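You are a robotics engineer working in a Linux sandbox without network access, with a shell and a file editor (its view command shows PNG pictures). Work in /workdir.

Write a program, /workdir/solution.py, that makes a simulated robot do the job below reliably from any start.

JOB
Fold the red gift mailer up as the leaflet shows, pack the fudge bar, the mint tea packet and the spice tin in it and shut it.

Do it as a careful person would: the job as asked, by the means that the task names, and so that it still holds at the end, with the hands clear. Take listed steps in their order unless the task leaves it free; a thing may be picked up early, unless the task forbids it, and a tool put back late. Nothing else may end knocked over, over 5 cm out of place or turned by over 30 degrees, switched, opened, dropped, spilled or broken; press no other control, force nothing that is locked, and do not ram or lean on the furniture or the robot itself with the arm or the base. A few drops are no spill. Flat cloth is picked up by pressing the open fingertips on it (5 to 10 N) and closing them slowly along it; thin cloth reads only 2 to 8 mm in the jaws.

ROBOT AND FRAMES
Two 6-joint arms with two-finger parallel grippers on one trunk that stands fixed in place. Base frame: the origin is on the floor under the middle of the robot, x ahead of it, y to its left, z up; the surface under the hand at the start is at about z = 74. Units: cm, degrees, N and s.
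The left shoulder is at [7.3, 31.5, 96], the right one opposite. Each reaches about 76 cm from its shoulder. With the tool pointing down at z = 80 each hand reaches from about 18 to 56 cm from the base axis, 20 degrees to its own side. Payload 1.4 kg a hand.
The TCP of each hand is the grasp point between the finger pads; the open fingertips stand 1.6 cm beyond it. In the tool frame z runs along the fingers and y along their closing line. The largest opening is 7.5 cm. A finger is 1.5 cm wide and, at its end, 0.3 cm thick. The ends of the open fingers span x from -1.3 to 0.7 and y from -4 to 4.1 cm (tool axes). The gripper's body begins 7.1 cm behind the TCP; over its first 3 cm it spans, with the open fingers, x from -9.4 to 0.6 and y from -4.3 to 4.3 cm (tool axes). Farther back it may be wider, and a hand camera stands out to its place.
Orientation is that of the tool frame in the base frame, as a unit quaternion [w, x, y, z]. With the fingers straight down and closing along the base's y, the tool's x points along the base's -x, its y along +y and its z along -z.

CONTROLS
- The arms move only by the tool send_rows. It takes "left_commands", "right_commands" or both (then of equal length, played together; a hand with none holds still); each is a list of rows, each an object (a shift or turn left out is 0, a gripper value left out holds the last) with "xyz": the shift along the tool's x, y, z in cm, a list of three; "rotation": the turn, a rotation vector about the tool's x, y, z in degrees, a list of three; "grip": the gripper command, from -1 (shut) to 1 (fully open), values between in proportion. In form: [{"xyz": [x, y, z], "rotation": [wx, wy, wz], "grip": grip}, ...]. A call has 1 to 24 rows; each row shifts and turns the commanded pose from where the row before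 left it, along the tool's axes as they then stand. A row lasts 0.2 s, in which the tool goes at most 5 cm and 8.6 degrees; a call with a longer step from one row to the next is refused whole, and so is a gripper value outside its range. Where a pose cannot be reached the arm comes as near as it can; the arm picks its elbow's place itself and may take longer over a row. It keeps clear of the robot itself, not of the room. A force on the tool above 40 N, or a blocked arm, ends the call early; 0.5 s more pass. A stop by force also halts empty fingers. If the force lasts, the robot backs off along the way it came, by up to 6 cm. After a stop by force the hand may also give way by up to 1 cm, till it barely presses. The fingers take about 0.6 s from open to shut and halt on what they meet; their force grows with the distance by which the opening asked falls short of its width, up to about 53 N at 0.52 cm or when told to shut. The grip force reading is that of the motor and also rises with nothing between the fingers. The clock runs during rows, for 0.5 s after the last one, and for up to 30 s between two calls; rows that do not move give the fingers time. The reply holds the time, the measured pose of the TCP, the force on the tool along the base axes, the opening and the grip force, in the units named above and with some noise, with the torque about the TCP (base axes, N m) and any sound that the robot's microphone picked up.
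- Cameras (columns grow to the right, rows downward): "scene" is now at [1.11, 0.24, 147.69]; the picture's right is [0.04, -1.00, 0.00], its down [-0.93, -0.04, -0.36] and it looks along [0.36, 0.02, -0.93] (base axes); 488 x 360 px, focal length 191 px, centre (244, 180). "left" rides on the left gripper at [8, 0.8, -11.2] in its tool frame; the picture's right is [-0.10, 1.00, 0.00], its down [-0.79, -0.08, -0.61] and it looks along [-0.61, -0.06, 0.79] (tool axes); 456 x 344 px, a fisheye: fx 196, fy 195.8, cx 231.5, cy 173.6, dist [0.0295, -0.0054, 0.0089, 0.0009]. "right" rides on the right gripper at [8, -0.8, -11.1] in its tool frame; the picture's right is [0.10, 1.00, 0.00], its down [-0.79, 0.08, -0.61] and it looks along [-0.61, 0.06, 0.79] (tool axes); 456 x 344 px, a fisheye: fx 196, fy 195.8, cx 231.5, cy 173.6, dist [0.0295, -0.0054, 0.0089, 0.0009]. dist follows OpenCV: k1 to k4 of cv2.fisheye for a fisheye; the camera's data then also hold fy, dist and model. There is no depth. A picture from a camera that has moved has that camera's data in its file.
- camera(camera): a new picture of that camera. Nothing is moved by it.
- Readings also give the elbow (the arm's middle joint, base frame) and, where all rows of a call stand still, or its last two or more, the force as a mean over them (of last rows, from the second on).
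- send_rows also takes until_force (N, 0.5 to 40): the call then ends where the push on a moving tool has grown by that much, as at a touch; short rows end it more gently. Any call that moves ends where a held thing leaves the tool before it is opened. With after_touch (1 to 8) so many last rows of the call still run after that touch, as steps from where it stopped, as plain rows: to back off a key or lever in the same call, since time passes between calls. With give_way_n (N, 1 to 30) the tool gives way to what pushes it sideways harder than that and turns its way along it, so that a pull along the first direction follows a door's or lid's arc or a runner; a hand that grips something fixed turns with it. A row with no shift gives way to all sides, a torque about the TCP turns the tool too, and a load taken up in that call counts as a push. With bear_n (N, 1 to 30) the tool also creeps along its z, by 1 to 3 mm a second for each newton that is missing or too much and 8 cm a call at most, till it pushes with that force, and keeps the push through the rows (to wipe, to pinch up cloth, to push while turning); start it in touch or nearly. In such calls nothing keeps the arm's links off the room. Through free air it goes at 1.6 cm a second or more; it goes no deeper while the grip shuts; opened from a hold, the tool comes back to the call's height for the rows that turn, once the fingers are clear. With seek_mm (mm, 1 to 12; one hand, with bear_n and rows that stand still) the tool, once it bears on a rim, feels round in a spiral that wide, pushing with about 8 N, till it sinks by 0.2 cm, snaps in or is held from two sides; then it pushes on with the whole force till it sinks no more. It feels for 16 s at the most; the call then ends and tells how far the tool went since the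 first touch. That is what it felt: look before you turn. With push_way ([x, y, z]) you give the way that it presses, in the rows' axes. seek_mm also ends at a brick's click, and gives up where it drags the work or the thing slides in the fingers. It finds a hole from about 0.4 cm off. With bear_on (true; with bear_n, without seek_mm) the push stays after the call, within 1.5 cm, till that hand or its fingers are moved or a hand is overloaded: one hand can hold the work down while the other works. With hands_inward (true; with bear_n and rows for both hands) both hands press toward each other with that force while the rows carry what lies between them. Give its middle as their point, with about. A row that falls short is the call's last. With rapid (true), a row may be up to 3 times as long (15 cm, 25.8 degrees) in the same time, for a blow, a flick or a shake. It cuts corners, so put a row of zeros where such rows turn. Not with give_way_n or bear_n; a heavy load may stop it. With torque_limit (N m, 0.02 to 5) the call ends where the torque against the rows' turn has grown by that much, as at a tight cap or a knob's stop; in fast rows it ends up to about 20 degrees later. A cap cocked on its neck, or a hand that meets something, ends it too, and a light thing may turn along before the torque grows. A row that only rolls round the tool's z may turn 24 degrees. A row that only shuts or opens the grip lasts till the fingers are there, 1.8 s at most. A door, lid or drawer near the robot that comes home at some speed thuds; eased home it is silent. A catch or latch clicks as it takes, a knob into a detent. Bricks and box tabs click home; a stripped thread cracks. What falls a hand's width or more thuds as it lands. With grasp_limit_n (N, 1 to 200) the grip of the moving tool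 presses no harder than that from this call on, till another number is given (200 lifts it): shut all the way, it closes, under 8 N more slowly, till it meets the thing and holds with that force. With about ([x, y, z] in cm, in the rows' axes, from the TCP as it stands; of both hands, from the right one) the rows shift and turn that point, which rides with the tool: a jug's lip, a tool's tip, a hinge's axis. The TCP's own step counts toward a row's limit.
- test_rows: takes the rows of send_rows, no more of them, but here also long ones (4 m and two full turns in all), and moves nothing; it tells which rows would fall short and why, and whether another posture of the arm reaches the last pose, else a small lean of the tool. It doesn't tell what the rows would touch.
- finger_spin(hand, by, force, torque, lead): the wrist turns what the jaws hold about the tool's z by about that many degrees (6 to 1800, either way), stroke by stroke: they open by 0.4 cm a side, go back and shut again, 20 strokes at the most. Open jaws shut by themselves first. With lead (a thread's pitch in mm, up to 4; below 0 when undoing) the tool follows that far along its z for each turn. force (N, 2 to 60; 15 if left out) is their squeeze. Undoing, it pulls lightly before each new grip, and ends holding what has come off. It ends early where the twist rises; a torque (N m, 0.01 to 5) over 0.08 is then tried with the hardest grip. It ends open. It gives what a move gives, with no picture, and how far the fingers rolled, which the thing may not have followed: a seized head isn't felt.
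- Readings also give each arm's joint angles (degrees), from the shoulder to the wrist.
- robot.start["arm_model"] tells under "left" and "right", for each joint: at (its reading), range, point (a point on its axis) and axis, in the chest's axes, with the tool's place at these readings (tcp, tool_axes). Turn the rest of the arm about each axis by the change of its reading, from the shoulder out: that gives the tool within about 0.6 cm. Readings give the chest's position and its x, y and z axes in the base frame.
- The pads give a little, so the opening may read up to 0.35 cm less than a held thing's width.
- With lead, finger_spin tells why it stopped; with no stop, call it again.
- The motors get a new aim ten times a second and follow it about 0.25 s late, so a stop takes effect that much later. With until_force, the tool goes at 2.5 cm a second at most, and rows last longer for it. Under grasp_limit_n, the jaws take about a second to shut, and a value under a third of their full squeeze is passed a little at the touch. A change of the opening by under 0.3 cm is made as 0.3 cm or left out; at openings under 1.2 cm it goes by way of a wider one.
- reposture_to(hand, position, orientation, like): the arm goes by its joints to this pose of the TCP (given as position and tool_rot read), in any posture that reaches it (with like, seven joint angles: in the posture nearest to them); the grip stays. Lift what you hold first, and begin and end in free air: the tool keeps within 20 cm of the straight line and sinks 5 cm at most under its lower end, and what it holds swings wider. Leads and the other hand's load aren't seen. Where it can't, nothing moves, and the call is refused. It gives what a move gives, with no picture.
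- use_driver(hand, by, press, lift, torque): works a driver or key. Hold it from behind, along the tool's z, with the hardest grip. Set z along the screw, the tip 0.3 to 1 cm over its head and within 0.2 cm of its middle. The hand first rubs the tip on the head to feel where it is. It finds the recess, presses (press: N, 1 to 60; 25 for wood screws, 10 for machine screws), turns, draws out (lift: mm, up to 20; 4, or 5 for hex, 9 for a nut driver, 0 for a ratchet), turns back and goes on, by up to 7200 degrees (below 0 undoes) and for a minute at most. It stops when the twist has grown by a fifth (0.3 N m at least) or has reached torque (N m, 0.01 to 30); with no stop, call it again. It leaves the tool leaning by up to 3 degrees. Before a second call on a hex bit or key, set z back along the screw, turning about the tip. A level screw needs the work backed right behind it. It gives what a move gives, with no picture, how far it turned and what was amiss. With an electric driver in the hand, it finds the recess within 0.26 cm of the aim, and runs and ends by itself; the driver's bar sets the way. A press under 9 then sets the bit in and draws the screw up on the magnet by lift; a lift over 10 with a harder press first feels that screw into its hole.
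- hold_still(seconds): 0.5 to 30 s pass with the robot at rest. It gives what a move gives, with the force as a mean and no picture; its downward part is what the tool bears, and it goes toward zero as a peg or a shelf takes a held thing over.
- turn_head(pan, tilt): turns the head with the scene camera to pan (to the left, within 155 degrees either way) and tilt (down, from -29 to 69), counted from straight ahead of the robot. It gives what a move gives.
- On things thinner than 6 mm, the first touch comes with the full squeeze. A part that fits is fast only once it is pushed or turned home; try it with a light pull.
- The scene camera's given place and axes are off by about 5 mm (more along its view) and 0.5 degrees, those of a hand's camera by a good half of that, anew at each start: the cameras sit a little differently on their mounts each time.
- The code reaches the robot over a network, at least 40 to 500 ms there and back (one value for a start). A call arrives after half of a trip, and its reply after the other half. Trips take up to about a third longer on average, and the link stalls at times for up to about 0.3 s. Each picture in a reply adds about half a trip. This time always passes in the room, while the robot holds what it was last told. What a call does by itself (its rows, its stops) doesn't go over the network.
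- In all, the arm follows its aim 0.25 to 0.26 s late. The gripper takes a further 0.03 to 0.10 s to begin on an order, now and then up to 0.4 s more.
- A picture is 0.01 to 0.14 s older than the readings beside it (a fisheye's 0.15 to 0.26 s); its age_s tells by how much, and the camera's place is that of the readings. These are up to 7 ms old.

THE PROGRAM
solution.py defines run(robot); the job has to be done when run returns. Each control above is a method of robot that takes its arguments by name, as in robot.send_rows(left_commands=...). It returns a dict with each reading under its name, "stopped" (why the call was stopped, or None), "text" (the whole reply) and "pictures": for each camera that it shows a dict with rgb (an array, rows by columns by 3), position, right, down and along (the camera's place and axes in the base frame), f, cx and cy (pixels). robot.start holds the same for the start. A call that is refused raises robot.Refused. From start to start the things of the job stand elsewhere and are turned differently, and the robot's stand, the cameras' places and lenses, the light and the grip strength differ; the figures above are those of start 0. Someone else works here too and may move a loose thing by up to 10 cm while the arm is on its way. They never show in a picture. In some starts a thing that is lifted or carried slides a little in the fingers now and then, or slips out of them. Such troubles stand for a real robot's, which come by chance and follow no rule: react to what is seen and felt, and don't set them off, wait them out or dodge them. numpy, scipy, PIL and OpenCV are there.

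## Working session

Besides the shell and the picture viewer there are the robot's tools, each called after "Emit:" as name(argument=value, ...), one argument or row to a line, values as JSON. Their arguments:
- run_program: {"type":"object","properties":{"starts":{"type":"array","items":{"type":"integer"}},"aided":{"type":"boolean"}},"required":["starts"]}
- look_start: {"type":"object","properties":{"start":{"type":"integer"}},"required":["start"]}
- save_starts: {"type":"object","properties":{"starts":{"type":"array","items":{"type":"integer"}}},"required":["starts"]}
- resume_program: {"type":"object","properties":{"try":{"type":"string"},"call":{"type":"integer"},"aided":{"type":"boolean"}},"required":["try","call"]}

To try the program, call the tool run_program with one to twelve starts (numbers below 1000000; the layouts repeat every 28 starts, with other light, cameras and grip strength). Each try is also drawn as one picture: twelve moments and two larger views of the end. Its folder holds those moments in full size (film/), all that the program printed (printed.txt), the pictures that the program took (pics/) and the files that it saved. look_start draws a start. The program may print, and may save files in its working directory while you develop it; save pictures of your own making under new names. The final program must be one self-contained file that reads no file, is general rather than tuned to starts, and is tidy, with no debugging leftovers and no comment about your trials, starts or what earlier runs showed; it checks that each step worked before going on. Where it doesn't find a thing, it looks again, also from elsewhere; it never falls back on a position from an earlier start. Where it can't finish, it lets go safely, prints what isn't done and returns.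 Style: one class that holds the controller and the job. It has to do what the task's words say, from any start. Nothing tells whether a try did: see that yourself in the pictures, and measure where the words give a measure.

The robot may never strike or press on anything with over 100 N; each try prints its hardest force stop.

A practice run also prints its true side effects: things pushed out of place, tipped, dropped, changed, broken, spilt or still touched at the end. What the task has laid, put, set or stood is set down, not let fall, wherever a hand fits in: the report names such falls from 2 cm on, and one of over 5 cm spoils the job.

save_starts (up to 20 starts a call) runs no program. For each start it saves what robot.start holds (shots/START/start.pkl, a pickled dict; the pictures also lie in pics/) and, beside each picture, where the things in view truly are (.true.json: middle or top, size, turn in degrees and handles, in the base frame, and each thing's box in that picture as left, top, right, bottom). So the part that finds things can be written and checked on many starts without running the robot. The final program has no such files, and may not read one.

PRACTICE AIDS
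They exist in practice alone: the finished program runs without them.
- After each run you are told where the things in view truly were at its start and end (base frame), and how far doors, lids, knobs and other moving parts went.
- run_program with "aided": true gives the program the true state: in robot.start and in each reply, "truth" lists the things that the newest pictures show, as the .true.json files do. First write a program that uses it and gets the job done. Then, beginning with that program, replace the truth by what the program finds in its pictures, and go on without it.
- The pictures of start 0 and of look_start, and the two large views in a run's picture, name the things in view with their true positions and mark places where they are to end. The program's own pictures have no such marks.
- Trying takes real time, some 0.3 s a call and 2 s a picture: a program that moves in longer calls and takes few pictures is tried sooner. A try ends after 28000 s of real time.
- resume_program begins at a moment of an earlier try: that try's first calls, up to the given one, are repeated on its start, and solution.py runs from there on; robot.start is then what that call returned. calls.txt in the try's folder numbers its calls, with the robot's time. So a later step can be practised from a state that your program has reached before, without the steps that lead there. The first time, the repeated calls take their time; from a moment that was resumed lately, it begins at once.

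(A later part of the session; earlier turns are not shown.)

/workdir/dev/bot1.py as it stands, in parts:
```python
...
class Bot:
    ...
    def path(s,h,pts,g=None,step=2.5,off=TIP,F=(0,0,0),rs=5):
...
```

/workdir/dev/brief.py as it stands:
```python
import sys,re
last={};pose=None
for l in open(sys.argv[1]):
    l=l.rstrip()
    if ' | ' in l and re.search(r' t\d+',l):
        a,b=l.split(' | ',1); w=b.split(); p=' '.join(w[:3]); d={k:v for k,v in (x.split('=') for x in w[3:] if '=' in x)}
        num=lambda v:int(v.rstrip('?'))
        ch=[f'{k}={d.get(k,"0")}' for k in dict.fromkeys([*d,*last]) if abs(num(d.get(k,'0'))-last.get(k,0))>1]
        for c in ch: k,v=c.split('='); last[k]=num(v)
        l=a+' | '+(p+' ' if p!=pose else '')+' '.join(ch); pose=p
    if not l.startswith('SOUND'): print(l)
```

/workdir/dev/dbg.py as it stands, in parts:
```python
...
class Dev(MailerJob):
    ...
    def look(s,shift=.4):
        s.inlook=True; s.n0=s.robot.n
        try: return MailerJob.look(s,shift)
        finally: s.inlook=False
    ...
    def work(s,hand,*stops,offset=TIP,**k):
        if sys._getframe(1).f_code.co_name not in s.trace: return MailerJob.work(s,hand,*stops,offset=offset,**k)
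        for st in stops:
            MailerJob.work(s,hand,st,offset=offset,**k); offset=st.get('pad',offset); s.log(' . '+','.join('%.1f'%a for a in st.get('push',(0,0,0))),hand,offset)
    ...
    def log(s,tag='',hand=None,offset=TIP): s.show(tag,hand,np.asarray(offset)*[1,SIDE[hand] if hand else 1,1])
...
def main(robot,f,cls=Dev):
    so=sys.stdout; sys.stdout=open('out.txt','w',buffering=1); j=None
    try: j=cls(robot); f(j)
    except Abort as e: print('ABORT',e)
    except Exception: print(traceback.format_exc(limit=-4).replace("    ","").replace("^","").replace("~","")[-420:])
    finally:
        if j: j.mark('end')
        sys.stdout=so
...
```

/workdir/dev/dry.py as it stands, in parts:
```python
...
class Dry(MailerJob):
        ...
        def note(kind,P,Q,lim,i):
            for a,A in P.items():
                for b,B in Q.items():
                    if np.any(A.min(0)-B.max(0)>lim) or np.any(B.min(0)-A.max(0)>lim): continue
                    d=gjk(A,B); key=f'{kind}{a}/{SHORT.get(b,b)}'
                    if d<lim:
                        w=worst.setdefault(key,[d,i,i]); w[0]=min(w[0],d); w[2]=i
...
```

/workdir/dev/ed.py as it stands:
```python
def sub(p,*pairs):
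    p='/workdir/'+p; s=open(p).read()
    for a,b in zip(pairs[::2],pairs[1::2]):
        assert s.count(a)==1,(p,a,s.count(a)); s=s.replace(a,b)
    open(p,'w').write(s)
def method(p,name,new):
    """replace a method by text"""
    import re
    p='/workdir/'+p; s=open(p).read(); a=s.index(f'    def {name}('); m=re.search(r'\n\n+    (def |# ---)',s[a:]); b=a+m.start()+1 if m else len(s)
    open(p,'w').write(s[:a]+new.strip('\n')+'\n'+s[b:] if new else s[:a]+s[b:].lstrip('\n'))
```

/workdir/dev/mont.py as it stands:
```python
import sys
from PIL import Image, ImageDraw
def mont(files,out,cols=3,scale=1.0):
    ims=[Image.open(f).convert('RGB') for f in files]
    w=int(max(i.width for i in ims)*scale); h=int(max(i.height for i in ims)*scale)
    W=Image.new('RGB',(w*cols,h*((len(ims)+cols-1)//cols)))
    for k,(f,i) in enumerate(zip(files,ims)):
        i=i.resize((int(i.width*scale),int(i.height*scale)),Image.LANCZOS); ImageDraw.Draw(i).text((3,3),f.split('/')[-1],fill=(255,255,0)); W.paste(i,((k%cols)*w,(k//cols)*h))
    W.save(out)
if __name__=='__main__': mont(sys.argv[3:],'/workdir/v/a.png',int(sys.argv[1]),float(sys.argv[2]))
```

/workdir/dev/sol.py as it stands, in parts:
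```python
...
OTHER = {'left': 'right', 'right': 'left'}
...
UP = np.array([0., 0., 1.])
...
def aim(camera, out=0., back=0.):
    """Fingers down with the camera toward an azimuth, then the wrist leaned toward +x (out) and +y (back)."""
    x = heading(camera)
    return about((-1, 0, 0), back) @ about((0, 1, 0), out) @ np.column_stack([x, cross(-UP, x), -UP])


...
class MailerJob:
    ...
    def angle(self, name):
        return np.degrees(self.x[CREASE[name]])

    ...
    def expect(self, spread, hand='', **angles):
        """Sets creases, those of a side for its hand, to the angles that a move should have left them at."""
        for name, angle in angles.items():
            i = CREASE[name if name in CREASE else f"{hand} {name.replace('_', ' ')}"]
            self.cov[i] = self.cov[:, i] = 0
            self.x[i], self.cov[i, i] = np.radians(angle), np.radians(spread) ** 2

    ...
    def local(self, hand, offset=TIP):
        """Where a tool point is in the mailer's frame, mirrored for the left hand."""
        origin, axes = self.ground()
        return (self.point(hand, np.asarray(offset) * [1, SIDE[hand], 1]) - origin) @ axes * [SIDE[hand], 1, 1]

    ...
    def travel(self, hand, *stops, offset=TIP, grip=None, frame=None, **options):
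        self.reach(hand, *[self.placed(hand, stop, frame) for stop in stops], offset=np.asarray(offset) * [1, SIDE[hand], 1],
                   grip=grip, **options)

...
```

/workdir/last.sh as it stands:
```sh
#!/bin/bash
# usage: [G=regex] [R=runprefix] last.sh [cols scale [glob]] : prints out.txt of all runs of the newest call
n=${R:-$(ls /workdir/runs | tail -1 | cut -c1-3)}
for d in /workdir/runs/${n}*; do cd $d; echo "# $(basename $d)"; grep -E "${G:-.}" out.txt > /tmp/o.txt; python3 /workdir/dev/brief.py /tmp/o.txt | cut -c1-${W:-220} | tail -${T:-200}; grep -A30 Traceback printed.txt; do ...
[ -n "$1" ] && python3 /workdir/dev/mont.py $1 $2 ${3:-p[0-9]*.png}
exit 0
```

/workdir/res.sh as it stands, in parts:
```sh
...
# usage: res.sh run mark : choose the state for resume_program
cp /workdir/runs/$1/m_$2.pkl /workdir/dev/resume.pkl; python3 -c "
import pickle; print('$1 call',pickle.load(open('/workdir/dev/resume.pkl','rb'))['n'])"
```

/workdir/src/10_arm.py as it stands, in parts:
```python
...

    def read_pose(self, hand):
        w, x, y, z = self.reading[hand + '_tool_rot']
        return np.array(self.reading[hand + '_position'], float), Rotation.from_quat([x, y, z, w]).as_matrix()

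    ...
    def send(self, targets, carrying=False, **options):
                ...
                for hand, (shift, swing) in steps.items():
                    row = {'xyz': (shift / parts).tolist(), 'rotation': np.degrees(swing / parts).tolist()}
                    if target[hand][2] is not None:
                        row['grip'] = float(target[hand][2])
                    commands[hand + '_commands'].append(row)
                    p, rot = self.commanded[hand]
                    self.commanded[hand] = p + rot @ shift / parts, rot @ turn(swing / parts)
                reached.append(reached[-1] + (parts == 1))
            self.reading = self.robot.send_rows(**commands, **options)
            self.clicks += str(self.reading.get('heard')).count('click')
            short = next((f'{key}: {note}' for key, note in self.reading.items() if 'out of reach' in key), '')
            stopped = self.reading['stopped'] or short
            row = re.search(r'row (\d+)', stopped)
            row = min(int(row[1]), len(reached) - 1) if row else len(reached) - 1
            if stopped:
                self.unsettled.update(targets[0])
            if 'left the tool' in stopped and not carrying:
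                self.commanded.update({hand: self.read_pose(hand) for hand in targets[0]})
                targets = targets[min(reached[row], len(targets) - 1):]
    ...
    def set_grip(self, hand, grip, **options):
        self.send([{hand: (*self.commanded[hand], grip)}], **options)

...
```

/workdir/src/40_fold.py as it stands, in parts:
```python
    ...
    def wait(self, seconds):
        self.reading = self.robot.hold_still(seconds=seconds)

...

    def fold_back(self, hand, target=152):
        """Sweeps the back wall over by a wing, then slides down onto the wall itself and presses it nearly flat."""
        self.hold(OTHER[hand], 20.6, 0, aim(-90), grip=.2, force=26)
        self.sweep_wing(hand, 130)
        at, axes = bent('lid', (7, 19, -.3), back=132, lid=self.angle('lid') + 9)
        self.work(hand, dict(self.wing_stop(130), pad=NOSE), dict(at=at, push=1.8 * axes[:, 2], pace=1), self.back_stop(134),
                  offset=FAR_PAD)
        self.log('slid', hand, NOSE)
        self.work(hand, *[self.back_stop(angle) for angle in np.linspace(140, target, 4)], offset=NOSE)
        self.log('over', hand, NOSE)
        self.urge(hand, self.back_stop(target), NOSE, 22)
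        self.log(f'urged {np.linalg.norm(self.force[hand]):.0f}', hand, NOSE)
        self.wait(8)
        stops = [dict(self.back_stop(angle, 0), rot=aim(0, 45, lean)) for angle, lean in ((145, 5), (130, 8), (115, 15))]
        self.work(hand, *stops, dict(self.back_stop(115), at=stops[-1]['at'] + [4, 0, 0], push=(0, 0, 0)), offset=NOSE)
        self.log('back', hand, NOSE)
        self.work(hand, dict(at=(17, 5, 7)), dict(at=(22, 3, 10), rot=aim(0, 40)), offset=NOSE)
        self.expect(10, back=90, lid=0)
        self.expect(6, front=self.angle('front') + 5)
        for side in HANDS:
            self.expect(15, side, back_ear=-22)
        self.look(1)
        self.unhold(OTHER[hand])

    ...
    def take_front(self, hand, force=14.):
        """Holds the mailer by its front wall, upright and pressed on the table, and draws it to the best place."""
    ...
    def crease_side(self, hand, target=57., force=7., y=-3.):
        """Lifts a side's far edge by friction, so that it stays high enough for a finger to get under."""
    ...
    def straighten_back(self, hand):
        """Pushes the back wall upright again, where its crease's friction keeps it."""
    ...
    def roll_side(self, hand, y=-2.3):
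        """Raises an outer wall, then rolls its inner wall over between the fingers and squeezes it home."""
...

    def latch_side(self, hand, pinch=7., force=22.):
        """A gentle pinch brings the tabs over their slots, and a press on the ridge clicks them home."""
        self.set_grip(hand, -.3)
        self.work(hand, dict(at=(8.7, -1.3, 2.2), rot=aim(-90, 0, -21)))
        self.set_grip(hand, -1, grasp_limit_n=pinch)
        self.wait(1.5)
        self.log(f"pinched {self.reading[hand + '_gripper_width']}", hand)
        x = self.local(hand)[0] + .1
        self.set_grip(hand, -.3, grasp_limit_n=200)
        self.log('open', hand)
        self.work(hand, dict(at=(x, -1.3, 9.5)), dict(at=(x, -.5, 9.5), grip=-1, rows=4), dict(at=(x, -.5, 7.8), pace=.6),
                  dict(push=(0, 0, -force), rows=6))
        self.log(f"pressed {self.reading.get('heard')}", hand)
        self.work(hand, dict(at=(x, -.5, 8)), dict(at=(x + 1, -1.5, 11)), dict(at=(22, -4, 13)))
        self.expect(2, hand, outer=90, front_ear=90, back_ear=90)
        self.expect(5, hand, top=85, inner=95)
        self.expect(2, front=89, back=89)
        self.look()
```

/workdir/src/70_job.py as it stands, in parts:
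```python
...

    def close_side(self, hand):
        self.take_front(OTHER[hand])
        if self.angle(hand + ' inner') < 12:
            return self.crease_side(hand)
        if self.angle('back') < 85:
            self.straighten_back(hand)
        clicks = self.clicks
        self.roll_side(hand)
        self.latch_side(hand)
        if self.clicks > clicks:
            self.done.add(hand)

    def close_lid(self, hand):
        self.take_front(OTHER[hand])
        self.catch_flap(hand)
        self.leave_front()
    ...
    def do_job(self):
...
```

```bash
cd /workdir; cat > /tmp/e.py <<'EOF'
import sys; sys.path.insert(0,'/workdir/dev')
from ed import *
method('src/40_fold.py','latch_side','''    def latch_side(self, hand):
        """Pinches a rolled side, which brings its tabs over their slots, and draws it down till they click."""
        clicks, grasp = self.clicks, dict(at=(8.8, -1.3, 3.6), rot=aim(-90, 0, -21))
        self.set_grip(hand, -.3)
        self.work(hand, dict(grasp, pace=1.5))
        self.set_grip(hand, -1, grasp_limit_n=5)
        self.wait(1)
        for force in (8, 14, 20, 24, 28):
            if self.clicks == clicks and self.local(hand)[2] > 1.8:
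                self.work(hand, dict(grasp, push=-force * UP, rows=3))
        self.log(f"drawn {np.linalg.norm(self.force[hand]):.0f} {self.reading[hand + '_gripper_width']}", hand)
        self.work(hand, dict(at=self.local(hand), rows=2))
        x = self.local(hand)[0] + .1
        self.set_grip(hand, -.3, grasp_limit_n=200)
        self.work(hand, dict(at=(x, -1.3, 9.5)))
        if self.clicks < clicks + 2:
            self.work(hand, dict(at=(x, -.5, 9.5), grip=-1, rows=4), dict(at=(x, -.5, 7.8), pace=.6), dict(push=-24 * UP, rows=6))
            self.log('pressed', hand)
            self.work(hand, dict(at=(x, -.5, 8)))
        self.work(hand, dict(at=(x + 1, -1.5, 11)), dict(at=(22, -4, 13)))
        self.expect(2, hand, outer=90, front_ear=90, back_ear=90)
        self.expect(5, hand, top=80, inner=99)
        self.expect(2, front=89, back=89)
        self.look()
''')
method('src/70_job.py','close_side','''    def close_side(self, hand):
        self.take_front(OTHER[hand])
        clicks, rolled = self.clicks, self.angle(hand + ' top') + self.angle(hand + ' inner')
        if rolled < 15:
            return self.crease_side(hand)
        if rolled > 160 and self.angle(hand + ' outer') > 80:
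            self.travel(hand, dict(at=(22, -4, 13), rot=aim(-90, 0, -21)), dict(at=(9, -2, 11), rot=aim(-90, 0, -21)), grip=-.3)
        else:
            if self.angle('back') < 85:
                self.straighten_back(hand)
            self.roll_side(hand)
        self.latch_side(hand)
        if self.clicks > clicks:
            self.done.add(hand)
''')
sub('src/10_arm.py','''            self.reading = self.robot.send_rows(**commands, **options)
            self.clicks += str(self.reading.get('heard')).count('click')
''','''            self.note(self.robot.send_rows(**commands, **options))
''','''    def read_pose(self, hand):''','''    def note(self, reply):
        self.reading = reply
        self.clicks += str(reply.get('heard')).count('click')

    def read_pose(self, hand):''')
sub('src/40_fold.py','self.reading = self.robot.hold_still(seconds=seconds)','self.note(self.robot.hold_still(seconds=seconds))','def fold_back(self, hand, target=152)','def fold_back(self, hand, target=149)')
EOF
python3 /tmp/e.py; bash dev/build.sh; cat > solution.py <<'EOF'
import sys; sys.path.insert(0,'/workdir/dev')
from exp import *
def job(j): j.do_job()
def run(robot): main(robot,job)
EOF
cp solution.py dev/stub.py; ./res.sh 084_start0 322; cat src/25_table.py src/35_push.py
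```

```text
084_start0 call 322

    # ---------------------------------------------------------------- the table, the leaflet and the treats

    def survey(self, view):
        """Finds the table's near edge as a line x = a + b y, and the leaflet's outline on the table."""
        ys = np.arange(-50, 50.1)
        a, b = np.meshgrid(np.arange(16, 40, .25), np.linspace(-.08, .08, 17))
        lines = np.stack(np.broadcast_arrays(a[..., None] + b[..., None] * ys, ys, TABLE), -1)
        inner, outer = (self.pixels(view, lines + [step, 0, 0]) for step in (.8, -.8))
        wood = np.hypot(sample(view['warm'], inner), sample(view['yellow'], inner)) < .15
        steps = np.clip(sample(view['light'], inner) - sample(view['light'], outer), -.2, .5) * wood * sample(view['clear'], outer)
        best = steps.sum(2).argmax()
        self.edge = np.array([a.flat[best], b.flat[best]])
        grid = self.table_grid(.5, 0)
        pixel = self.pixels(view, grid)
        paper = (sample(view['warm'] + view['yellow'], pixel) < -.27) & (sample(view['clear'], pixel) > 0)
        paper &= (grid[..., 0] > self.edge[0] + 30) & (np.abs(grid[..., 1]) < 48)
        _, labels, stats, _ = cv2.connectedComponentsWithStats(paper.astype(np.uint8))
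        large = np.isin(labels, 1 + np.flatnonzero(stats[1:, cv2.CC_STAT_AREA] > 300))
        outline = cv2.convexHull(np.argwhere(large.T).astype(np.int32)) if large.any() else np.array([[-1, -1]])
        inside = cv2.fillConvexPoly(np.zeros(large.shape, np.uint8), outline, 1)
        self.leaflet_map = cv2.distanceTransform(1 - inside, cv2.DIST_L2, 5) / 2

    def from_leaflet(self, points):
        cells = np.clip((points[..., :2] - [5, -70]) * 2, 0, [179, 279]).astype(int)
        return self.leaflet_map[cells[..., 1], cells[..., 0]]

    def from_edge(self, points):
        return points[..., 0] - self.edge[0] - self.edge[1] * points[..., 1]

    def match_treat(self, view, name, grid, yaws):
        """Slides a treat's shape over its colour on a grid of places; gives the best score and (x, y, yaw)."""
        pixel, cell = self.pixels(view, grid), grid[0, 1, 0] - grid[0, 0, 0]
        warm, yellow, clear = (sample(view[key], pixel) for key in ('warm', 'yellow', 'clear'))
        green = np.clip(-warm / .3 - .3, 0, 1) * (yellow > -.2)
        if name == 'mint tea packet':
            colour = green
        elif name == 'fudge bar':
            colour = np.clip(-(warm + yellow) / .16 - .4, 0, 1) * (warm > -.27)
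        else:
            colour = np.clip(yellow / .4, -.2, 1) * (np.abs(warm) < .15)
        blot = np.ones((1 + 2 * round(.4 / cell),) * 2, np.uint8)
        colour = cv2.morphologyEx((colour * clear).astype(np.float32), cv2.MORPH_CLOSE, blot)
        reach = round(6.5 / cell)
        places = np.stack(np.meshgrid(*[np.arange(-reach, reach + 1) * cell] * 2), -1)
        ray = (grid.mean((0, 1)) - self.place_camera(view)[0])
        allowed = (self.from_leaflet(grid) > 2) & (self.from_edge(grid) > -1) & (np.abs(grid[..., 1]) < 60)
        best = 0., None
        for yaw in yaws:
            if name == 'spice tin':
                outside = np.linalg.norm(places, axis=-1) - 1.7
            else:
                levels = np.linspace(-THICK, 0, 5)[:, None, None, None]
                outside = (np.abs((places + levels * ray[:2] / ray[2]) @ about(UP, yaw)[:2, :2]) - TREATS[name]).max(-1).min(0)
            inner, ring = np.clip(.5 - outside / cell, 0, 1), np.clip(.5 - (outside - 1.2) / cell, 0, 1)
            shape = inner / inner.sum() - (ring - inner) / (ring - inner).sum()
            scores = cv2.filter2D(colour, -1, shape.astype(np.float32), borderType=cv2.BORDER_REPLICATE) * allowed
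            if scores.max() > best[0]:
                best = scores.max(), np.array([*grid.reshape(-1, 3)[scores.argmax(), :2], yaw])
        return best

    def find_treat(self, view, name, near=None, reach=5.):
        """Where a view shows a treat on the table, anywhere or near a place, or None."""
        def patch(middle, reach, cell):
            steps = np.arange(-reach, reach + cell / 2, cell)
            return np.stack(np.broadcast_arrays(middle[0] + steps, middle[1] + steps[:, None], TABLE + THICK), -1)

        grid = self.table_grid(.5, THICK) if near is None else patch(near, reach + 6, .5)
        yaws = np.zeros(1) if name == 'spice tin' else np.arange(0, 180, 15.)
        place = self.match_treat(view, name, grid, yaws)[1]
        if place is None:
            return None
        score, place = self.match_treat(view, name, patch(place, 8, .15), place[2] + (yaws - yaws.mean()) / 7)
        self.score = score
        return place if score > (.33 if name == 'spice tin' else .5) else None

    def shows_packed(self, view, name):
        """Whether a view shows a patch of a treat's tint inside the box."""
        origin, axes = self.ground()
        places = np.stack(np.broadcast_arrays(np.arange(-8, 8, .25), np.arange(-3, 5.5, .25)[:, None], 3), -1)
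        pixel = self.pixels(view, origin + places @ axes.T)
        warm, yellow = PACKED_TINTS[name]
        near = np.hypot(sample(view['warm'], pixel) - warm, sample(view['yellow'], pixel) - yellow) < .24
        return cv2.erode(near.astype(np.uint8), np.ones((6, 6), np.uint8)).sum() > 4

    # ---------------------------------------------------------------- pushing the blank into place

    def outline(self):
        """Points round the flat blank, as complex numbers."""
        half = np.array([4 - 13j, 11.6 - 12.5j, 14 - 11j, 24.2 - 5j, 24.2, 24.2 + 5j, 14 + 11j, 14.3 + 21.2j, 7.3 + 29.3j, 3 + 30.6j])
        return np.r_[half, -half.conj()]

    def look_up(self, values, places):
        """Reads a map on the half-centimetre table grid at complex places."""
        return values[np.clip(2 * places.imag + 140, 0, 279).astype(int), np.clip(2 * places.real - 10, 0, 179).astype(int)]

    def work_place(self):
        """The pose (place, yaw) nearest to the best one that leaves room between the table's edge and the leaflet."""
        x, y, yaw = np.meshgrid(np.arange(35.5, 44, .5), np.arange(-6, 6.1), [-90, -94, -98])
        corners = (x + 1j * y)[..., None] + np.exp(1j * np.radians(yaw))[..., None] * self.outline()
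        cost = (np.abs(x - 39) + .2 * np.abs(y) + .1 * (-90 - yaw) + 5 * np.maximum(x - 39.5 + (yaw + 90) / 2.5, 0)
                + 3 * np.maximum(self.edge[0] + 10.5 - x, 0) + 3 * np.maximum(2 - self.look_up(self.leaflet_map, corners).min(-1), 0))
        best = cost.argmin()
        return x.flat[best] + 1j * y.flat[best], np.radians(yaw.flat[best])

    def misplaced(self, place, yaw, goal, slack=1.):
        """How many cm the blank has to go till it is near enough to a goal."""
        off, swing = place - goal[0], (yaw - goal[1] + np.pi) % (2 * np.pi) - np.pi
        return (np.hypot(np.maximum(np.abs(off.real) - slack, 0), np.maximum(np.abs(off.imag) - 2 * slack, 0))
                + SLIDE_RADIUS * np.maximum(np.abs(swing) - np.radians(2.5) * slack, 0))

    def slide(self, contact, force, length):
        """The blank's shift and turn in its own frame, when a finger at a contact pushes it for some length."""
        spin = ((contact - SLIDE_CENTRE).conj() * force).imag / SLIDE_RADIUS ** 2
        length = length / np.abs(force + 1j * spin * (contact - SLIDE_CENTRE))
        angle = spin * length
        return (force - 1j * spin * SLIDE_CENTRE) * length * np.exp(.5j * angle) * np.sinc(angle / (2 * np.pi)), angle

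    def plan_pushes(self, goal, obstacles=(), sides_only=False, failed=()):
        """Beam search for strokes (hand, contact, inward, force, length, place, yaw) that bring the blank to a goal."""
        grid = self.table_grid(.5, 0)
        places = grid[..., 0] + 1j * grid[..., 1]
        free = np.min([np.abs(places - complex(*at[:2])) for at in obstacles] + [np.full(places.shape, 99.)], 0)
        card_cost = 8 * np.maximum(2 - self.leaflet_map, 0) + 8 * np.maximum(12 - grid[..., 0], 0) + 4 * np.maximum(5.5 - free, 0)
        barred = (self.from_edge(grid) < 2) | (grid[..., 0] < 26) | (self.leaflet_map < 6) | (free < 6.5)

        def finger_cost(hand, at, way):
            out = at - complex(*self.arms[hand]['points'][0, :2])
            too_far = np.abs(out) + 6 * np.clip(.5 + (way * out.conj()).real / np.abs(out), 0, 1.2) > 59
            return 999 * (too_far | self.look_up(barred, at)) + .1 * np.maximum(SIDE[hand] * at.imag, 0)

        spots = [(complex(side * x, y), np.exp(1j * np.radians(90 + side * (way - 90))), np.exp(1j * np.radians(slant)))
                 for (x, y), way in PUSH_PLACES for side in (1, -1) for slant in (-10, 0, 10) if x > 20 or not sides_only]
        contact, inward, slant = np.array(spots).T[..., None]
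        lengths = np.array([1, 2, 3.5, 6, 9, 13])
        effort = 3 + .1 * lengths + sum(5 * (np.abs(contact - spot) < 3) for spot in failed) + np.zeros(contact.shape)
        shift, spin = self.slide(contact, inward * slant, lengths)
        place, yaw, spent, plans = np.array([complex(*self.x[:2])]), self.x[5:6], np.zeros(1), [[]]
        for _ in range(14):
            facing = np.exp(1j * yaw)[:, None, None]
            to_place, to_yaw = place[:, None, None] + facing * shift, yaw[:, None, None] + spin
            to_facing = np.exp(1j * to_yaw)
            landing = place[:, None, None] + facing * (contact - 2 * inward)
            by_hand = np.array([np.maximum(finger_cost(hand, to_place + to_facing * contact, to_facing * inward),
                                           finger_cost(hand, landing, facing * inward)) for hand in HANDS])
            by_hand = np.maximum.accumulate(by_hand, -1)
            middle = to_place + to_facing * SLIDE_CENTRE
            strain = (self.look_up(card_cost, to_place[..., None] + to_facing[..., None] * self.outline()).max(-1)
                      + 8 * np.maximum(self.edge[0] + 8 - middle.real, 0))
            cost = spent[:, None, None] + effort + by_hand.min(0) + np.maximum.accumulate(strain, -1)
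            left = self.misplaced(to_place, to_yaw, goal, .5)
            order = np.argsort(cost + left + 3 * (left > 0), None)[:6000]
            cells = np.round([middle.real.flat[order] / 1.5, middle.imag.flat[order] / 1.5, to_yaw.flat[order] * 10])
            order = order[np.sort(np.unique(cells, axis=1, return_index=True)[1])[:100]]
            plans = [plans[i] + [(HANDS[by_hand[:, i, k, n].argmin()], contact[k, 0], inward[k, 0], (inward * slant)[k, 0], lengths[n],
                                  to_place[i, k, n], to_yaw[i, k, n])] for i, k, n in zip(*np.unravel_index(order, cost.shape))]
            place, yaw, spent = to_place.flat[order], to_yaw.flat[order], cost.flat[order]
            if left.flat[order[0]] == 0:
                break
        self.plan_cost = spent[0], left.flat[order[0]]
        return plans[0]

    def stroke(self, hand, contact, inward, force, length):
        """Sets the shut fingers on the table beside the blank and pushes it along an arc."""
        def stop(at, height=0., **more):
            return dict(at=np.array([at.real, at.imag, TABLE + height]), rot=rot, **more)

        shift, spin = self.slide(contact, force, np.linspace(0, length, 2 + int(length / 3)))
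        path = np.r_[contact - 2 * inward, shift + np.exp(1j * spin) * (contact - .5 * inward)]
        path = complex(*self.x[:2]) + np.exp(1j * self.x[5]) * path
        ways, ahead = np.exp(1j * np.angle(np.diff(path))), np.degrees(np.angle(path[-1] - path[0]))
        options = []
        for aside in range(-90, 91, 30):
            for lean, forward in ((32, 0), (32, 12), (20, 12), (20, 24), (10, 24)):
                rot = about(heading(ahead + 90), forward) @ leaning(ahead + aside, lean)
                q = self.posture(hand, **stop(path[1]))
                if q is not None:
                    sinking = self.compliance(hand, q, NOSE)[2]
                    jamming = sinking @ heading(ahead) / sinking[2]
                    options.append((max(jamming, -.3) + .2 * abs(q[5]) + .005 * forward, len(options), rot))
        for cost, _, rot in sorted(options):
            if all(self.can_reach(hand, **stop(at, height)) for at in path[[0, -1]] for height in (0, 8)):
                break
        else:
            return
        self.reach(hand, stop(path[0], 8), offset=NOSE, grip=-1)
        self.move(hand, stop(path[0], 1), stop(path[0], pace=.5), dict(push=-3 * UP, rows=2),
                  *[stop(at, pace=.8, push=(1.2 * way.real, 1.2 * way.imag, -3)) for at, way in zip(path[1:], ways)], offset=NOSE)
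        self.log(f'pushed {np.degrees(np.arctan2(rot[1, 0], rot[0, 0])) - ahead:.0f} {cost:.2f}', hand, NOSE)
        lag = ((path[-1] - complex(*self.point(hand, NOSE)[:2])) / ways[-1]).real
        if lag > .4:
            self.move(hand, stop(path[-1] + min(lag, 2) * ways[-1], pace=.5, push=self.force[hand]), offset=NOSE)
            self.log('more', hand, NOSE)
        self.move(hand, stop(path[-1] - .7 * ways[-1], .3, pace=.7), stop(path[-1] - ways[-1], 8), offset=NOSE)

    def align(self, goal):
        """Pushes the blank, stroke by stroke, till it lies at a goal. Once it is creased, its sides alone are pushed."""
        hand, failed = None, []
        for count in range(24):
            if self.misplaced(complex(*self.x[:2]), self.x[5], goal, 1 + .05 * count) == 0:
                return self.park(*HANDS)
            plan = self.plan_pushes(goal, self.treats.values(), self.angle('back') > 5, failed)
            *push, place, yaw = plan[0]
            if hand not in (None, push[0]):
                self.park(hand)
            hand, before = push[0], self.x[[0, 1, 5]]
            self.log(f'plan {len(plan)} {np.round(self.plan_cost, 1)} {hand} {push[1]:.1f} {push[4]} to {place:.1f} {np.degrees(yaw):.0f}')
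            self.stroke(*push)
            self.x[[0, 1, 5]] = place.real, place.imag, yaw
            self.look(3)
            if np.abs((self.x[[0, 1, 5]] - before) * [1, 1, SLIDE_RADIUS]).max() < .15 * push[4]:
                failed.append(push[1])
        raise Trouble('the blank does not go where it is pushed')
```

Emit:
resume_program(
  try="084_start0",
  call=322,
  aided=true,
)

```text
start 0: the program ran to its end; ended at 1083 s after 282 calls; force stops 0; side effects: none; picture: runs/086_start0/film.png
truly, at the start (base frame, cm): red gift mailer middle [32.0, 9.2, 74.1], turned -108.0 degrees; fudge bar middle [42.1, 36.6, 74.9], turned 139.0 degrees; red gift mailer inside top [32.4, 9.0, 74.3], turned -108.0 degrees; mint tea packet middle [54.6, 30.0, 74.9], turned -149.0 degrees; spice tin middle [58.2, -20.1, 74.9], turned -178.0 degrees; red gift mailer right outer wall middle [28.0, -3.2, 74.1], turned to -0.0 degrees (shut 90.0, open 0.0); red gift mailer right wall top middle [26.8, -7.0, 74.1], turned to 0.0 degrees (shut 90.0, open 0.0); red gift mailer right inner wall middle [25.6, -10.7, 74.1], turned to 0.0 degrees (shut 90.0, open 0.0); red gift mailer right front ear middle [19.7, 1.0, 74.1], turned to -0.0 degrees (shut 90.0, open 0.0); red gift mailer right back ear middle [37.2, -4.6, 74.1], turned to 0.0 degrees (shut 90.0, open 0.0); red gift mailer front wall middle [23.2, 12.0, 74.1], turned to -0.0 degrees (shut 90.0, open 0.0); red gift mailer back wall middle [40.9, 6.3, 74.1], turned to -0.0 degrees (shut 90.0, open 0.0); red gift mailer right lid wing middle [46.2, -6.9, 74.1], turned to 0.0 degrees (shut 90.0, open 0.0); red gift mailer lid middle [49.6, 3.5, 74.1], turned to -0.0 degrees (shut 90.0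, open 0.0); red gift mailer left front ear middle [26.8, 22.9, 74.1], turned to -0.0 degrees (shut 90.0, open 0.0); red gift mailer left outer wall middle [36.0, 21.5, 74.1], turned to -0.0 degrees (shut 90.0, open 0.0)
truly, at the end (base frame, cm): red gift mailer middle [39.1, -0.1, 74.1], turned -90.0 degrees; fudge bar middle [39.2, 3.0, 75.2], turned 179.0 degrees; red gift mailer inside top [39.5, -0.1, 74.3], turned -90.0 degrees; mint tea packet middle [39.0, -2.8, 75.2], turned -180.0 degrees; spice tin middle [40.4, -0.2, 77.0], turned 159.0 degrees; red gift mailer right wall top middle [39.0, -9.1, 81.5], turned to 80.7 degrees (shut 90.0, open 0.0); red gift mailer right outer wall middle [39.0, -9.4, 77.8], turned to 89.7 degrees (shut 90.0, open 0.0); red gift mailer right lid wing middle [43.8, -8.1, 87.5], turned to 94.6 degrees (shut 90.0, open 0.0); red gift mailer left wall top middle [39.2, 8.9, 81.5], turned to 80.4 degrees (shut 90.0, open 0.0); red gift mailer right inner wall middle [39.1, -8.7, 78.0], turned to 98.7 degrees (shut 90.0, open 0.0); red gift mailer left outer wall middle [39.2, 9.3, 77.8], turned to 89.7 degrees (shut 90.0, open 0.0); red gift mailer left lid wing middle [43.9, 7.8, 87.5], turned to 96.7 degrees (shut 90.0, open 0.0); red gift mailer left inner wall middle [39.2, 8.6, 78.0], turned to 98.9 degrees (shut 90.0, open 0.0)
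truly, parts that move: red gift mailer right outer wall turns from 90 (shut) to 0 (open) degrees: -0 at the start, -0 to 90 on the way, 89.7 at the end; red gift mailer right wall top turns from 90 (shut) to 0 (open) degrees: 0 at the start, 0 to 80.7 on the way, 80.7 at the end; red gift mailer right inner wall turns from 90 (shut) to 0 (open) degrees: 0 at the start, 0 to 109.3 on the way, 98.7 at the end; red gift mailer right front ear turns from 90 (shut) to 0 (open) degrees: -0 at the start, -0 to 89.6 on the way, 89.5 at the end; red gift mailer right back ear turns from 90 (shut) to 0 (open) degrees: 0 at the start, 0 to 89.6 on the way, 89.5 at the end; red gift mailer front wall turns from 90 (shut) to 0 (open) degrees: -0 at the start, -0 to 91.1 on the way, 90.7 at the end; red gift mailer back wall turns from 90 (shut) to 0 (open) degrees: -0 at the start, -0 to 91.1 on the way, 91.1 at the end; red gift mailer right lid wing turns from 90 (shut) to 0 (open) degrees: 0 at the start, 0 to 161.5 on the way, 94.6 at the end
```

```bash
cd /workdir; W=170 T=3000 ./last.sh | grep -v 'seen\|gripped\| set d\| held d' | head -150
```

```text
# 086_start0
322 >> the right side is not latched | 39.3,0.5,74.2 -89 t0 front=87 back=89 lbe=-30 lw=8 rfe=90 rbe=90? ro=90 rt=69 ri=109
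== 322 call 322 t=565.3
NOTE 331 heard click, click
331 drawn 24 0.9 d 8.8,-1.3,3.6 at 8.9,-2.0,2.8 F -1,-3,23 | 39.3,0.5,74.1 -89 t0 back=87 rt=81 ri=100
339 L latch_side<close_side [] | 39.3,0.5,74.2 -89 t0 
339 >> the left back ear is not in | 
== 339 call 339 t=587.4
347 L take_front<fold_ear [] | 39.3,0.5,74.1 -89 t0 
353 L take_front<fold_ear [] | 39.2,0.6,74.2 -89 t0 front=89
353 front held 0.22 d 3.2,-6.0,4.2 at 3.5,-6.2,3.9 F 1,1,15 | 
359 L lean_back<fold_ear [] | 39.3,0.6,74.2 -89 t0 
362 over d -5.4,3.7,1.5 at -5.5,3.8,1.3 F -5,-5,6 | 39.3,0.5,74.2 -89 t0 lbe=159
368 L fold_ear<step2 [lbe+9] | 39.3,0.5,74.2 -89 t0 lbe=94
368 >> the left front ear is not in | 
== 368 call 368 t=641.6
371 over d -5.7,-3.4,1.5 at -5.6,-3.9,1.1 F -1,4,-5 | lfe=163
377 L fold_ear<step2 [] | lfe=96
377 >> the left side is not latched | 
== 377 call 377 t=662.0
379 seated d -24.2,-3.0,-0.0 at -24.2,-3.1,0.1 F -9,-8,4 | 
380 lifted d -21.1,-3.0,6.1 at -21.5,-3.1,6.2 F -3,5,1 | lt=15 li=38
387 L crease_side<close_side [] | li=18 lt=0
387 >> the left side is not latched | lo=6 lt=-15
== 387 call 387 t=682.1
389 under d -19.0,-2.3,1.1 at -19.0,-2.5,0.9 F -4,4,-4 | back=89 lt=7 li=31
390 up d -10.0,-2.3,6.6 at -11.0,-2.1,5.9 F -9,5,-4 | 39.4,0.4,74.2 -90 t0 lid=-4 lo=71 lt=-8 li=-3
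391 8 2.92 d -9.3,-2.3,9.6 at -10.8,-2.5,6.7 F -4,0,-11 | 39.6,0.3,74.5 -91 t3 front=91 back=87 lid=-10 lw=17
392 35 3.49 d -8.3,-2.3,9.5 at -9.0,-3.0,7.7 F -7,6,-3 | 39.5,0.2,74.3 -90 t2 back=89 lid=-3 lfe=98 lbe=97 lw=10 lo=90 li=6 lt=0
393 55 3.5 d -7.7,-2.3,9.0 at -9.0,-2.9,7.6 F -8,-1,1 | 39.5,0.2,74.2 -90 t0 front=89
394 75 3.5 d -7.3,-2.3,8.4 at -9.0,-2.9,7.5 F -10,-2,7 | 39.5,0.2,74.1 -90 t0 
395 100 2.77 d -7.0,-2.3,7.5 at -9.2,-3.7,5.3 F -5,-4,3 | 39.5,0.2,74.2 -90 t0 lid=0
396 120 2.99 d -6.7,-2.3,6.5 at -9.4,-3.9,5.1 F -10,-5,5 | lfe=96 lbe=95 lt=7 li=8
397 135 3.48 d -6.1,-2.3,5.1 at -9.8,-3.8,4.6 F -13,-6,12 | 39.5,0.2,74.1 -90 t0 lbe=97 lt=12
398 150 3.46 d -6.3,-2.3,3.7 at -10.3,-3.7,4.2 F -14,-6,15 | lid=-2 lfe=102 lbe=103 lt=18
401 squeezed 0.0 d -8.6,-1.3,1.1 at -11.3,-3.0,2.0 F -2,-0,9 | lfe=108 lbe=108 lt=25 li=23
408 drawn 20 0.0 d -8.8,-1.3,3.6 at -11.4,-4.5,1.2 F -2,2,7 | 39.5,0.2,74.2 -90 t0 lfe=99 lbe=98 lt=30 li=26
412 pressed d -11.7,-0.5,7.8 at -15.8,-4.2,3.3 F -3,2,5 | 39.2,0.3,74.3 -89 t2 front=91 lfe=96 lbe=94 lo=28 lt=59 li=30
418 L latch_side<close_side [lfe-6 lo+29 lt+49 li+87] | 39.2,0.3,74.2 -89 t0 front=89 lbe=90? lw=7 lo=60 lt=31 li=12 lid=0
418 >> the left side is not latched | 
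== 418 call 418 t=736.2
420 under d -19.0,-2.3,1.1 at -18.8,-2.7,1.1 F -2,4,-4 | lbe=94
421 up d -10.0,-2.3,6.6 at -9.5,-2.5,6.8 F -2,4,-3 | lid=-3 lo=88 lt=28 li=10
422 8 2.98 d -9.3,-2.3,9.6 at -9.0,-2.3,9.5 F 1,0,-3 | lo=84
423 35 3.59 d -8.3,-2.3,9.5 at -7.4,-2.9,9.4 F -1,1,-3 | lo=90 lt=37 li=13
424 55 3.6 d -7.7,-2.3,9.0 at -7.1,-2.9,8.7 F -1,-1,-1 | lt=51 li=20 lid=0
425 75 3.61 d -7.3,-2.3,8.4 at -7.3,-3.0,7.7 F -1,0,-0 | lw=11 lo=87 lt=75 li=25
426 100 2.84 d -7.0,-2.3,7.5 at -7.2,-2.9,6.8 F -2,-5,5 | lid=-3 lo=90 lt=98
427 120 2.84 d -6.7,-2.3,6.5 at -6.5,-2.9,6.3 F -4,-3,5 | 39.2,0.3,74.1 -89 t0 li=29
428 135 3.5 d -6.1,-2.3,5.1 at -6.2,-2.7,4.9 F -3,-2,3 | 39.2,0.3,74.2 -89 t0 lfe=93 lbe=92 li=44
429 150 3.22 d -6.3,-2.3,3.7 at -6.0,-2.4,3.6 F -4,-5,3 | lfe=91 li=53
432 squeezed 0.86 d -8.6,-1.3,1.1 at -8.7,-1.3,1.2 F 4,1,-2 | 39.3,0.3,74.1 -89 t0 lbe=90 lt=69 li=111
NOTE 439 heard click, click
439 drawn 20 0.96 d -8.8,-1.3,3.6 at -8.9,-1.6,2.8 F 3,2,11 | lt=80 li=100
447 L latch_side<close_side [] | 39.3,0.3,74.2 -89 t0 lid=0
447 >> the tuck flap is not bent | 
== 447 call 447 t=783.2
450 flap held 0.22 d -3.5,6.1,21.4 at -3.3,6.1,21.2 F -2,-5,-0 | lid=-2 flap=2
451 bent d -3.5,11.9,14.8 at -3.3,11.9,14.8 F -0,2,6 | 39.3,0.3,74.1 -89 t0 back=87 lid=-50 flap=124
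459 L bend_flap<step2 [] | 39.3,0.3,74.2 -89 t0 back=89 lid=-27 flap=73?
463 >> the fudge bar is not packed | 39.3,0.3,74.1 -89 t0 back=85 lid=-17
== 463 call 463 t=821.7
480 L pack<step2 [] | back=89 lid=-27 lfe=89
482 laid d -2.8,0.5,0.6 at -2.6,0.4,0.7 F -2,-3,7 | 
486 L pack<step2 [back+6 lid-11] | back=84 lid=-15
486 >> the mint tea packet is not packed | 
== 486 call 486 t=860.3
503 L pack<step2 [lid+10 ro-4] | back=89 lid=-27
505 laid d 2.9,0.5,0.6 at 3.0,0.5,0.8 F 1,-1,8 | 
509 L pack<step2 [back+6 lid-11] | 39.3,0.2,74.1 -89 t0 back=84 lid=-15
509 >> the spice tin is not packed | 
== 509 call 509 t=900.8
526 L pack<step2 [lid+10] | 
528 laid d 0.0,0.5,2.4 at 0.0,0.6,2.6 F 0,-0,6 | 
532 L pack<step2 [back+6 lid-11] | back=84 lid=-15
532 >> the left wing is not folded | 
== 532 call 532 t=939.2
536 L take_front<fold_wing [lid+11] | back=89 lid=-27
542 L take_front<fold_wing [-0.2,0.3,-0.2] | 39.5,0.3,74.1 -89 t0 front=91
542 front held 0.22 d 3.2,-6.1,4.2 at 3.4,-6.0,4.0 F 3,-2,14 | 
545 over d -3.5,8.1,13.2 at -3.5,8.2,13.1 F -3,-6,5 | lid=-36 lw=164
551 L fold_wing<step2 [lid+9 lw+7] | lid=-26 lw=97
551 >> the right wing is not folded | 
== 551 call 551 t=974.3
559 L take_front<fold_wing [] | 
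565 L take_front<fold_wing [] | 40.0,0.1,74.1 -89 t0 
565 front held 0.24 d -3.4,-6.2,4.2 at -3.4,-5.9,3.9 F -1,-3,16 | 
568 over d 3.5,8.0,13.2 at 3.7,8.2,13.2 F 3,-5,4 | lid=-36 rw=161
574 L fold_wing<step2 [lid+6] | lid=-26 rw=95
574 >> the lid is not shut | 
== 574 call 574 t=1018.2
577 w 3.8 d 3.5,2.4,16.4 at 2.5,4.5,18.1 F -1,3,9 | back=91 lid=-17 flap=107
582 w 3.8 d 3.5,0.9,15.7 at 2.6,3.5,18.2 F -1,8,8 | lid=-12 flap=104
582 TROUBLE the lid does not follow | 
584 L insist<insist [] | 39.9,0.0,74.1 -90 t0 lid=-26 flap=72?
584 >> the lid is not shut | 
== 584 call 584 t=1044.5
588 L take_front<close_lid [lid-4] | lid=-20
595 L take_front<close_lid [] | 39.2,0.0,74.1 -89 t0 
595 front held 0.22 d -3.4,-6.1,4.2 at -3.4,-5.9,3.6 F -0,2,10 | 
597 w 3.8 d 3.5,2.2,16.4 at 3.5,4.8,18.0 F 2,2,8 | flap=110
602 w 3.82 d 3.5,0.7,15.7 at 3.4,3.9,18.1 F 1,6,8 | lid=-14 flap=108
602 TROUBLE the lid does not follow | 
604 L insist<insist [lid+7] | 39.1,-0.1,74.1 -90 t0 lid=-26 flap=73?
604 >> the lid is not shut | 
== 604 call 604 t=1082.9
ABORT the lid is not shut
== end call 604 t=1082.9
```

```bash
cd /workdir; nproc; free -g | head -2; cat dev/seq.py
```

```text
2
               total        used        free      shared  buff/cache   available
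Mem:               3           0           3           0           0           3
from dry import *
def A(j,**ang):
    inv={v:k for k,v in SHORT.items()}
    for k,v in ang.items(): j.x[CREASE[inv[k]]]=np.radians(v)
def flat(j,h):
    yield 'cb',lambda:j.crease_back(h)
    yield 'cf',lambda:j.crease_front(h)
    yield 'ff',lambda:j.fold_front(h)
    yield 'rb',lambda:j.raise_back(h)
    yield 'fb',lambda:j.fold_back(h)
def later(j):
    A(j,back=90,front=87)
    for h in ('right','left'):
        c=h[0]
        yield c+'be',lambda:j.fold_ear(h,'back')
        yield c+'fe',lambda:j.fold_ear(h,'front')
        yield c+'sb',lambda:j.straighten_back(h)
        yield c+'cs',lambda:j.crease_side(h)
        yield c+'rs',lambda:j.roll_side(h)
        yield c+'ls',lambda:(j.latch_side(h),j.done.add(h))
    yield 'bf',lambda:j.bend_flap('left')
    yield 'lw',lambda:j.fold_wing('left')
    yield 'rw',lambda:j.fold_wing('right')
    yield 'cl',lambda:j.close_lid('right')
class Quick(Dry):
    low=None
    def log(s,*a): pass
    def local(s,hand,offset=TIP): return MailerJob.local(s,hand,offset)
    def play(s,routes,**k):
        n=max(len(r) for r in routes.values())
        for i in range(n):
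            for h,rows in routes.items():
                q,g,F,off=rows[min(i,len(rows)-1)]; p,R=s.command(h,q,F,off); s.cq[h],miss=s.solve(h,p,R,q)
                if g is not None: s.width[h]=3.75*(g+1)
                if s.quiet: continue
                L=s.arms[h]['limits']; m=np.degrees(np.minimum(s.cq[h]-L[:,0],L[:,1]-s.cq[h]))
                if m.min()<1.5: s.notes[f'J{m.argmin()+1}']=round(min(m.min(),s.notes.get(f'J{m.argmin()+1}',9)),1)
                if q[2]<.45: s.notes['elb']=round(min(q[2],s.notes.get('elb',9)),2)
                if i%3==0 or i==n-1:
                    C=hand_parts(s,h,s.cq[h],s.width[h])
                    for a,P in C.items():
                        if P[:,0].min()<18 and P[:,2].min()<94:
                            d=gjk(P,TAB['plat'])
                            if d<2: s.notes['plat']=round(min(d,s.notes.get('plat',9)),1)
def run(x,y,yaw,hand=None):
    j=Quick(); setbox(j,x,y,yaw); out=[]
    if hand=='auto': hand=min(HANDS, key=lambda hand: j.homeward(hand, j.placed(hand, dict(at=(10, 23, 0)))['at']))
    for name,f in (flat(j,hand) if hand else later(j)):
        j.notes={}
        try: f()
        except Trouble as e:
            j.notes['X']=1; j.pinned={} if hand else j.pinned
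        if j.notes: out.append(name+':'+','.join(k if k=='X' else f'{k}={v}' for k,v in j.notes.items()))
    return ' '.join(out)
if __name__=='__main__':
    for pose in eval(sys.argv[1]): print(pose,run(*pose),flush=True)
```

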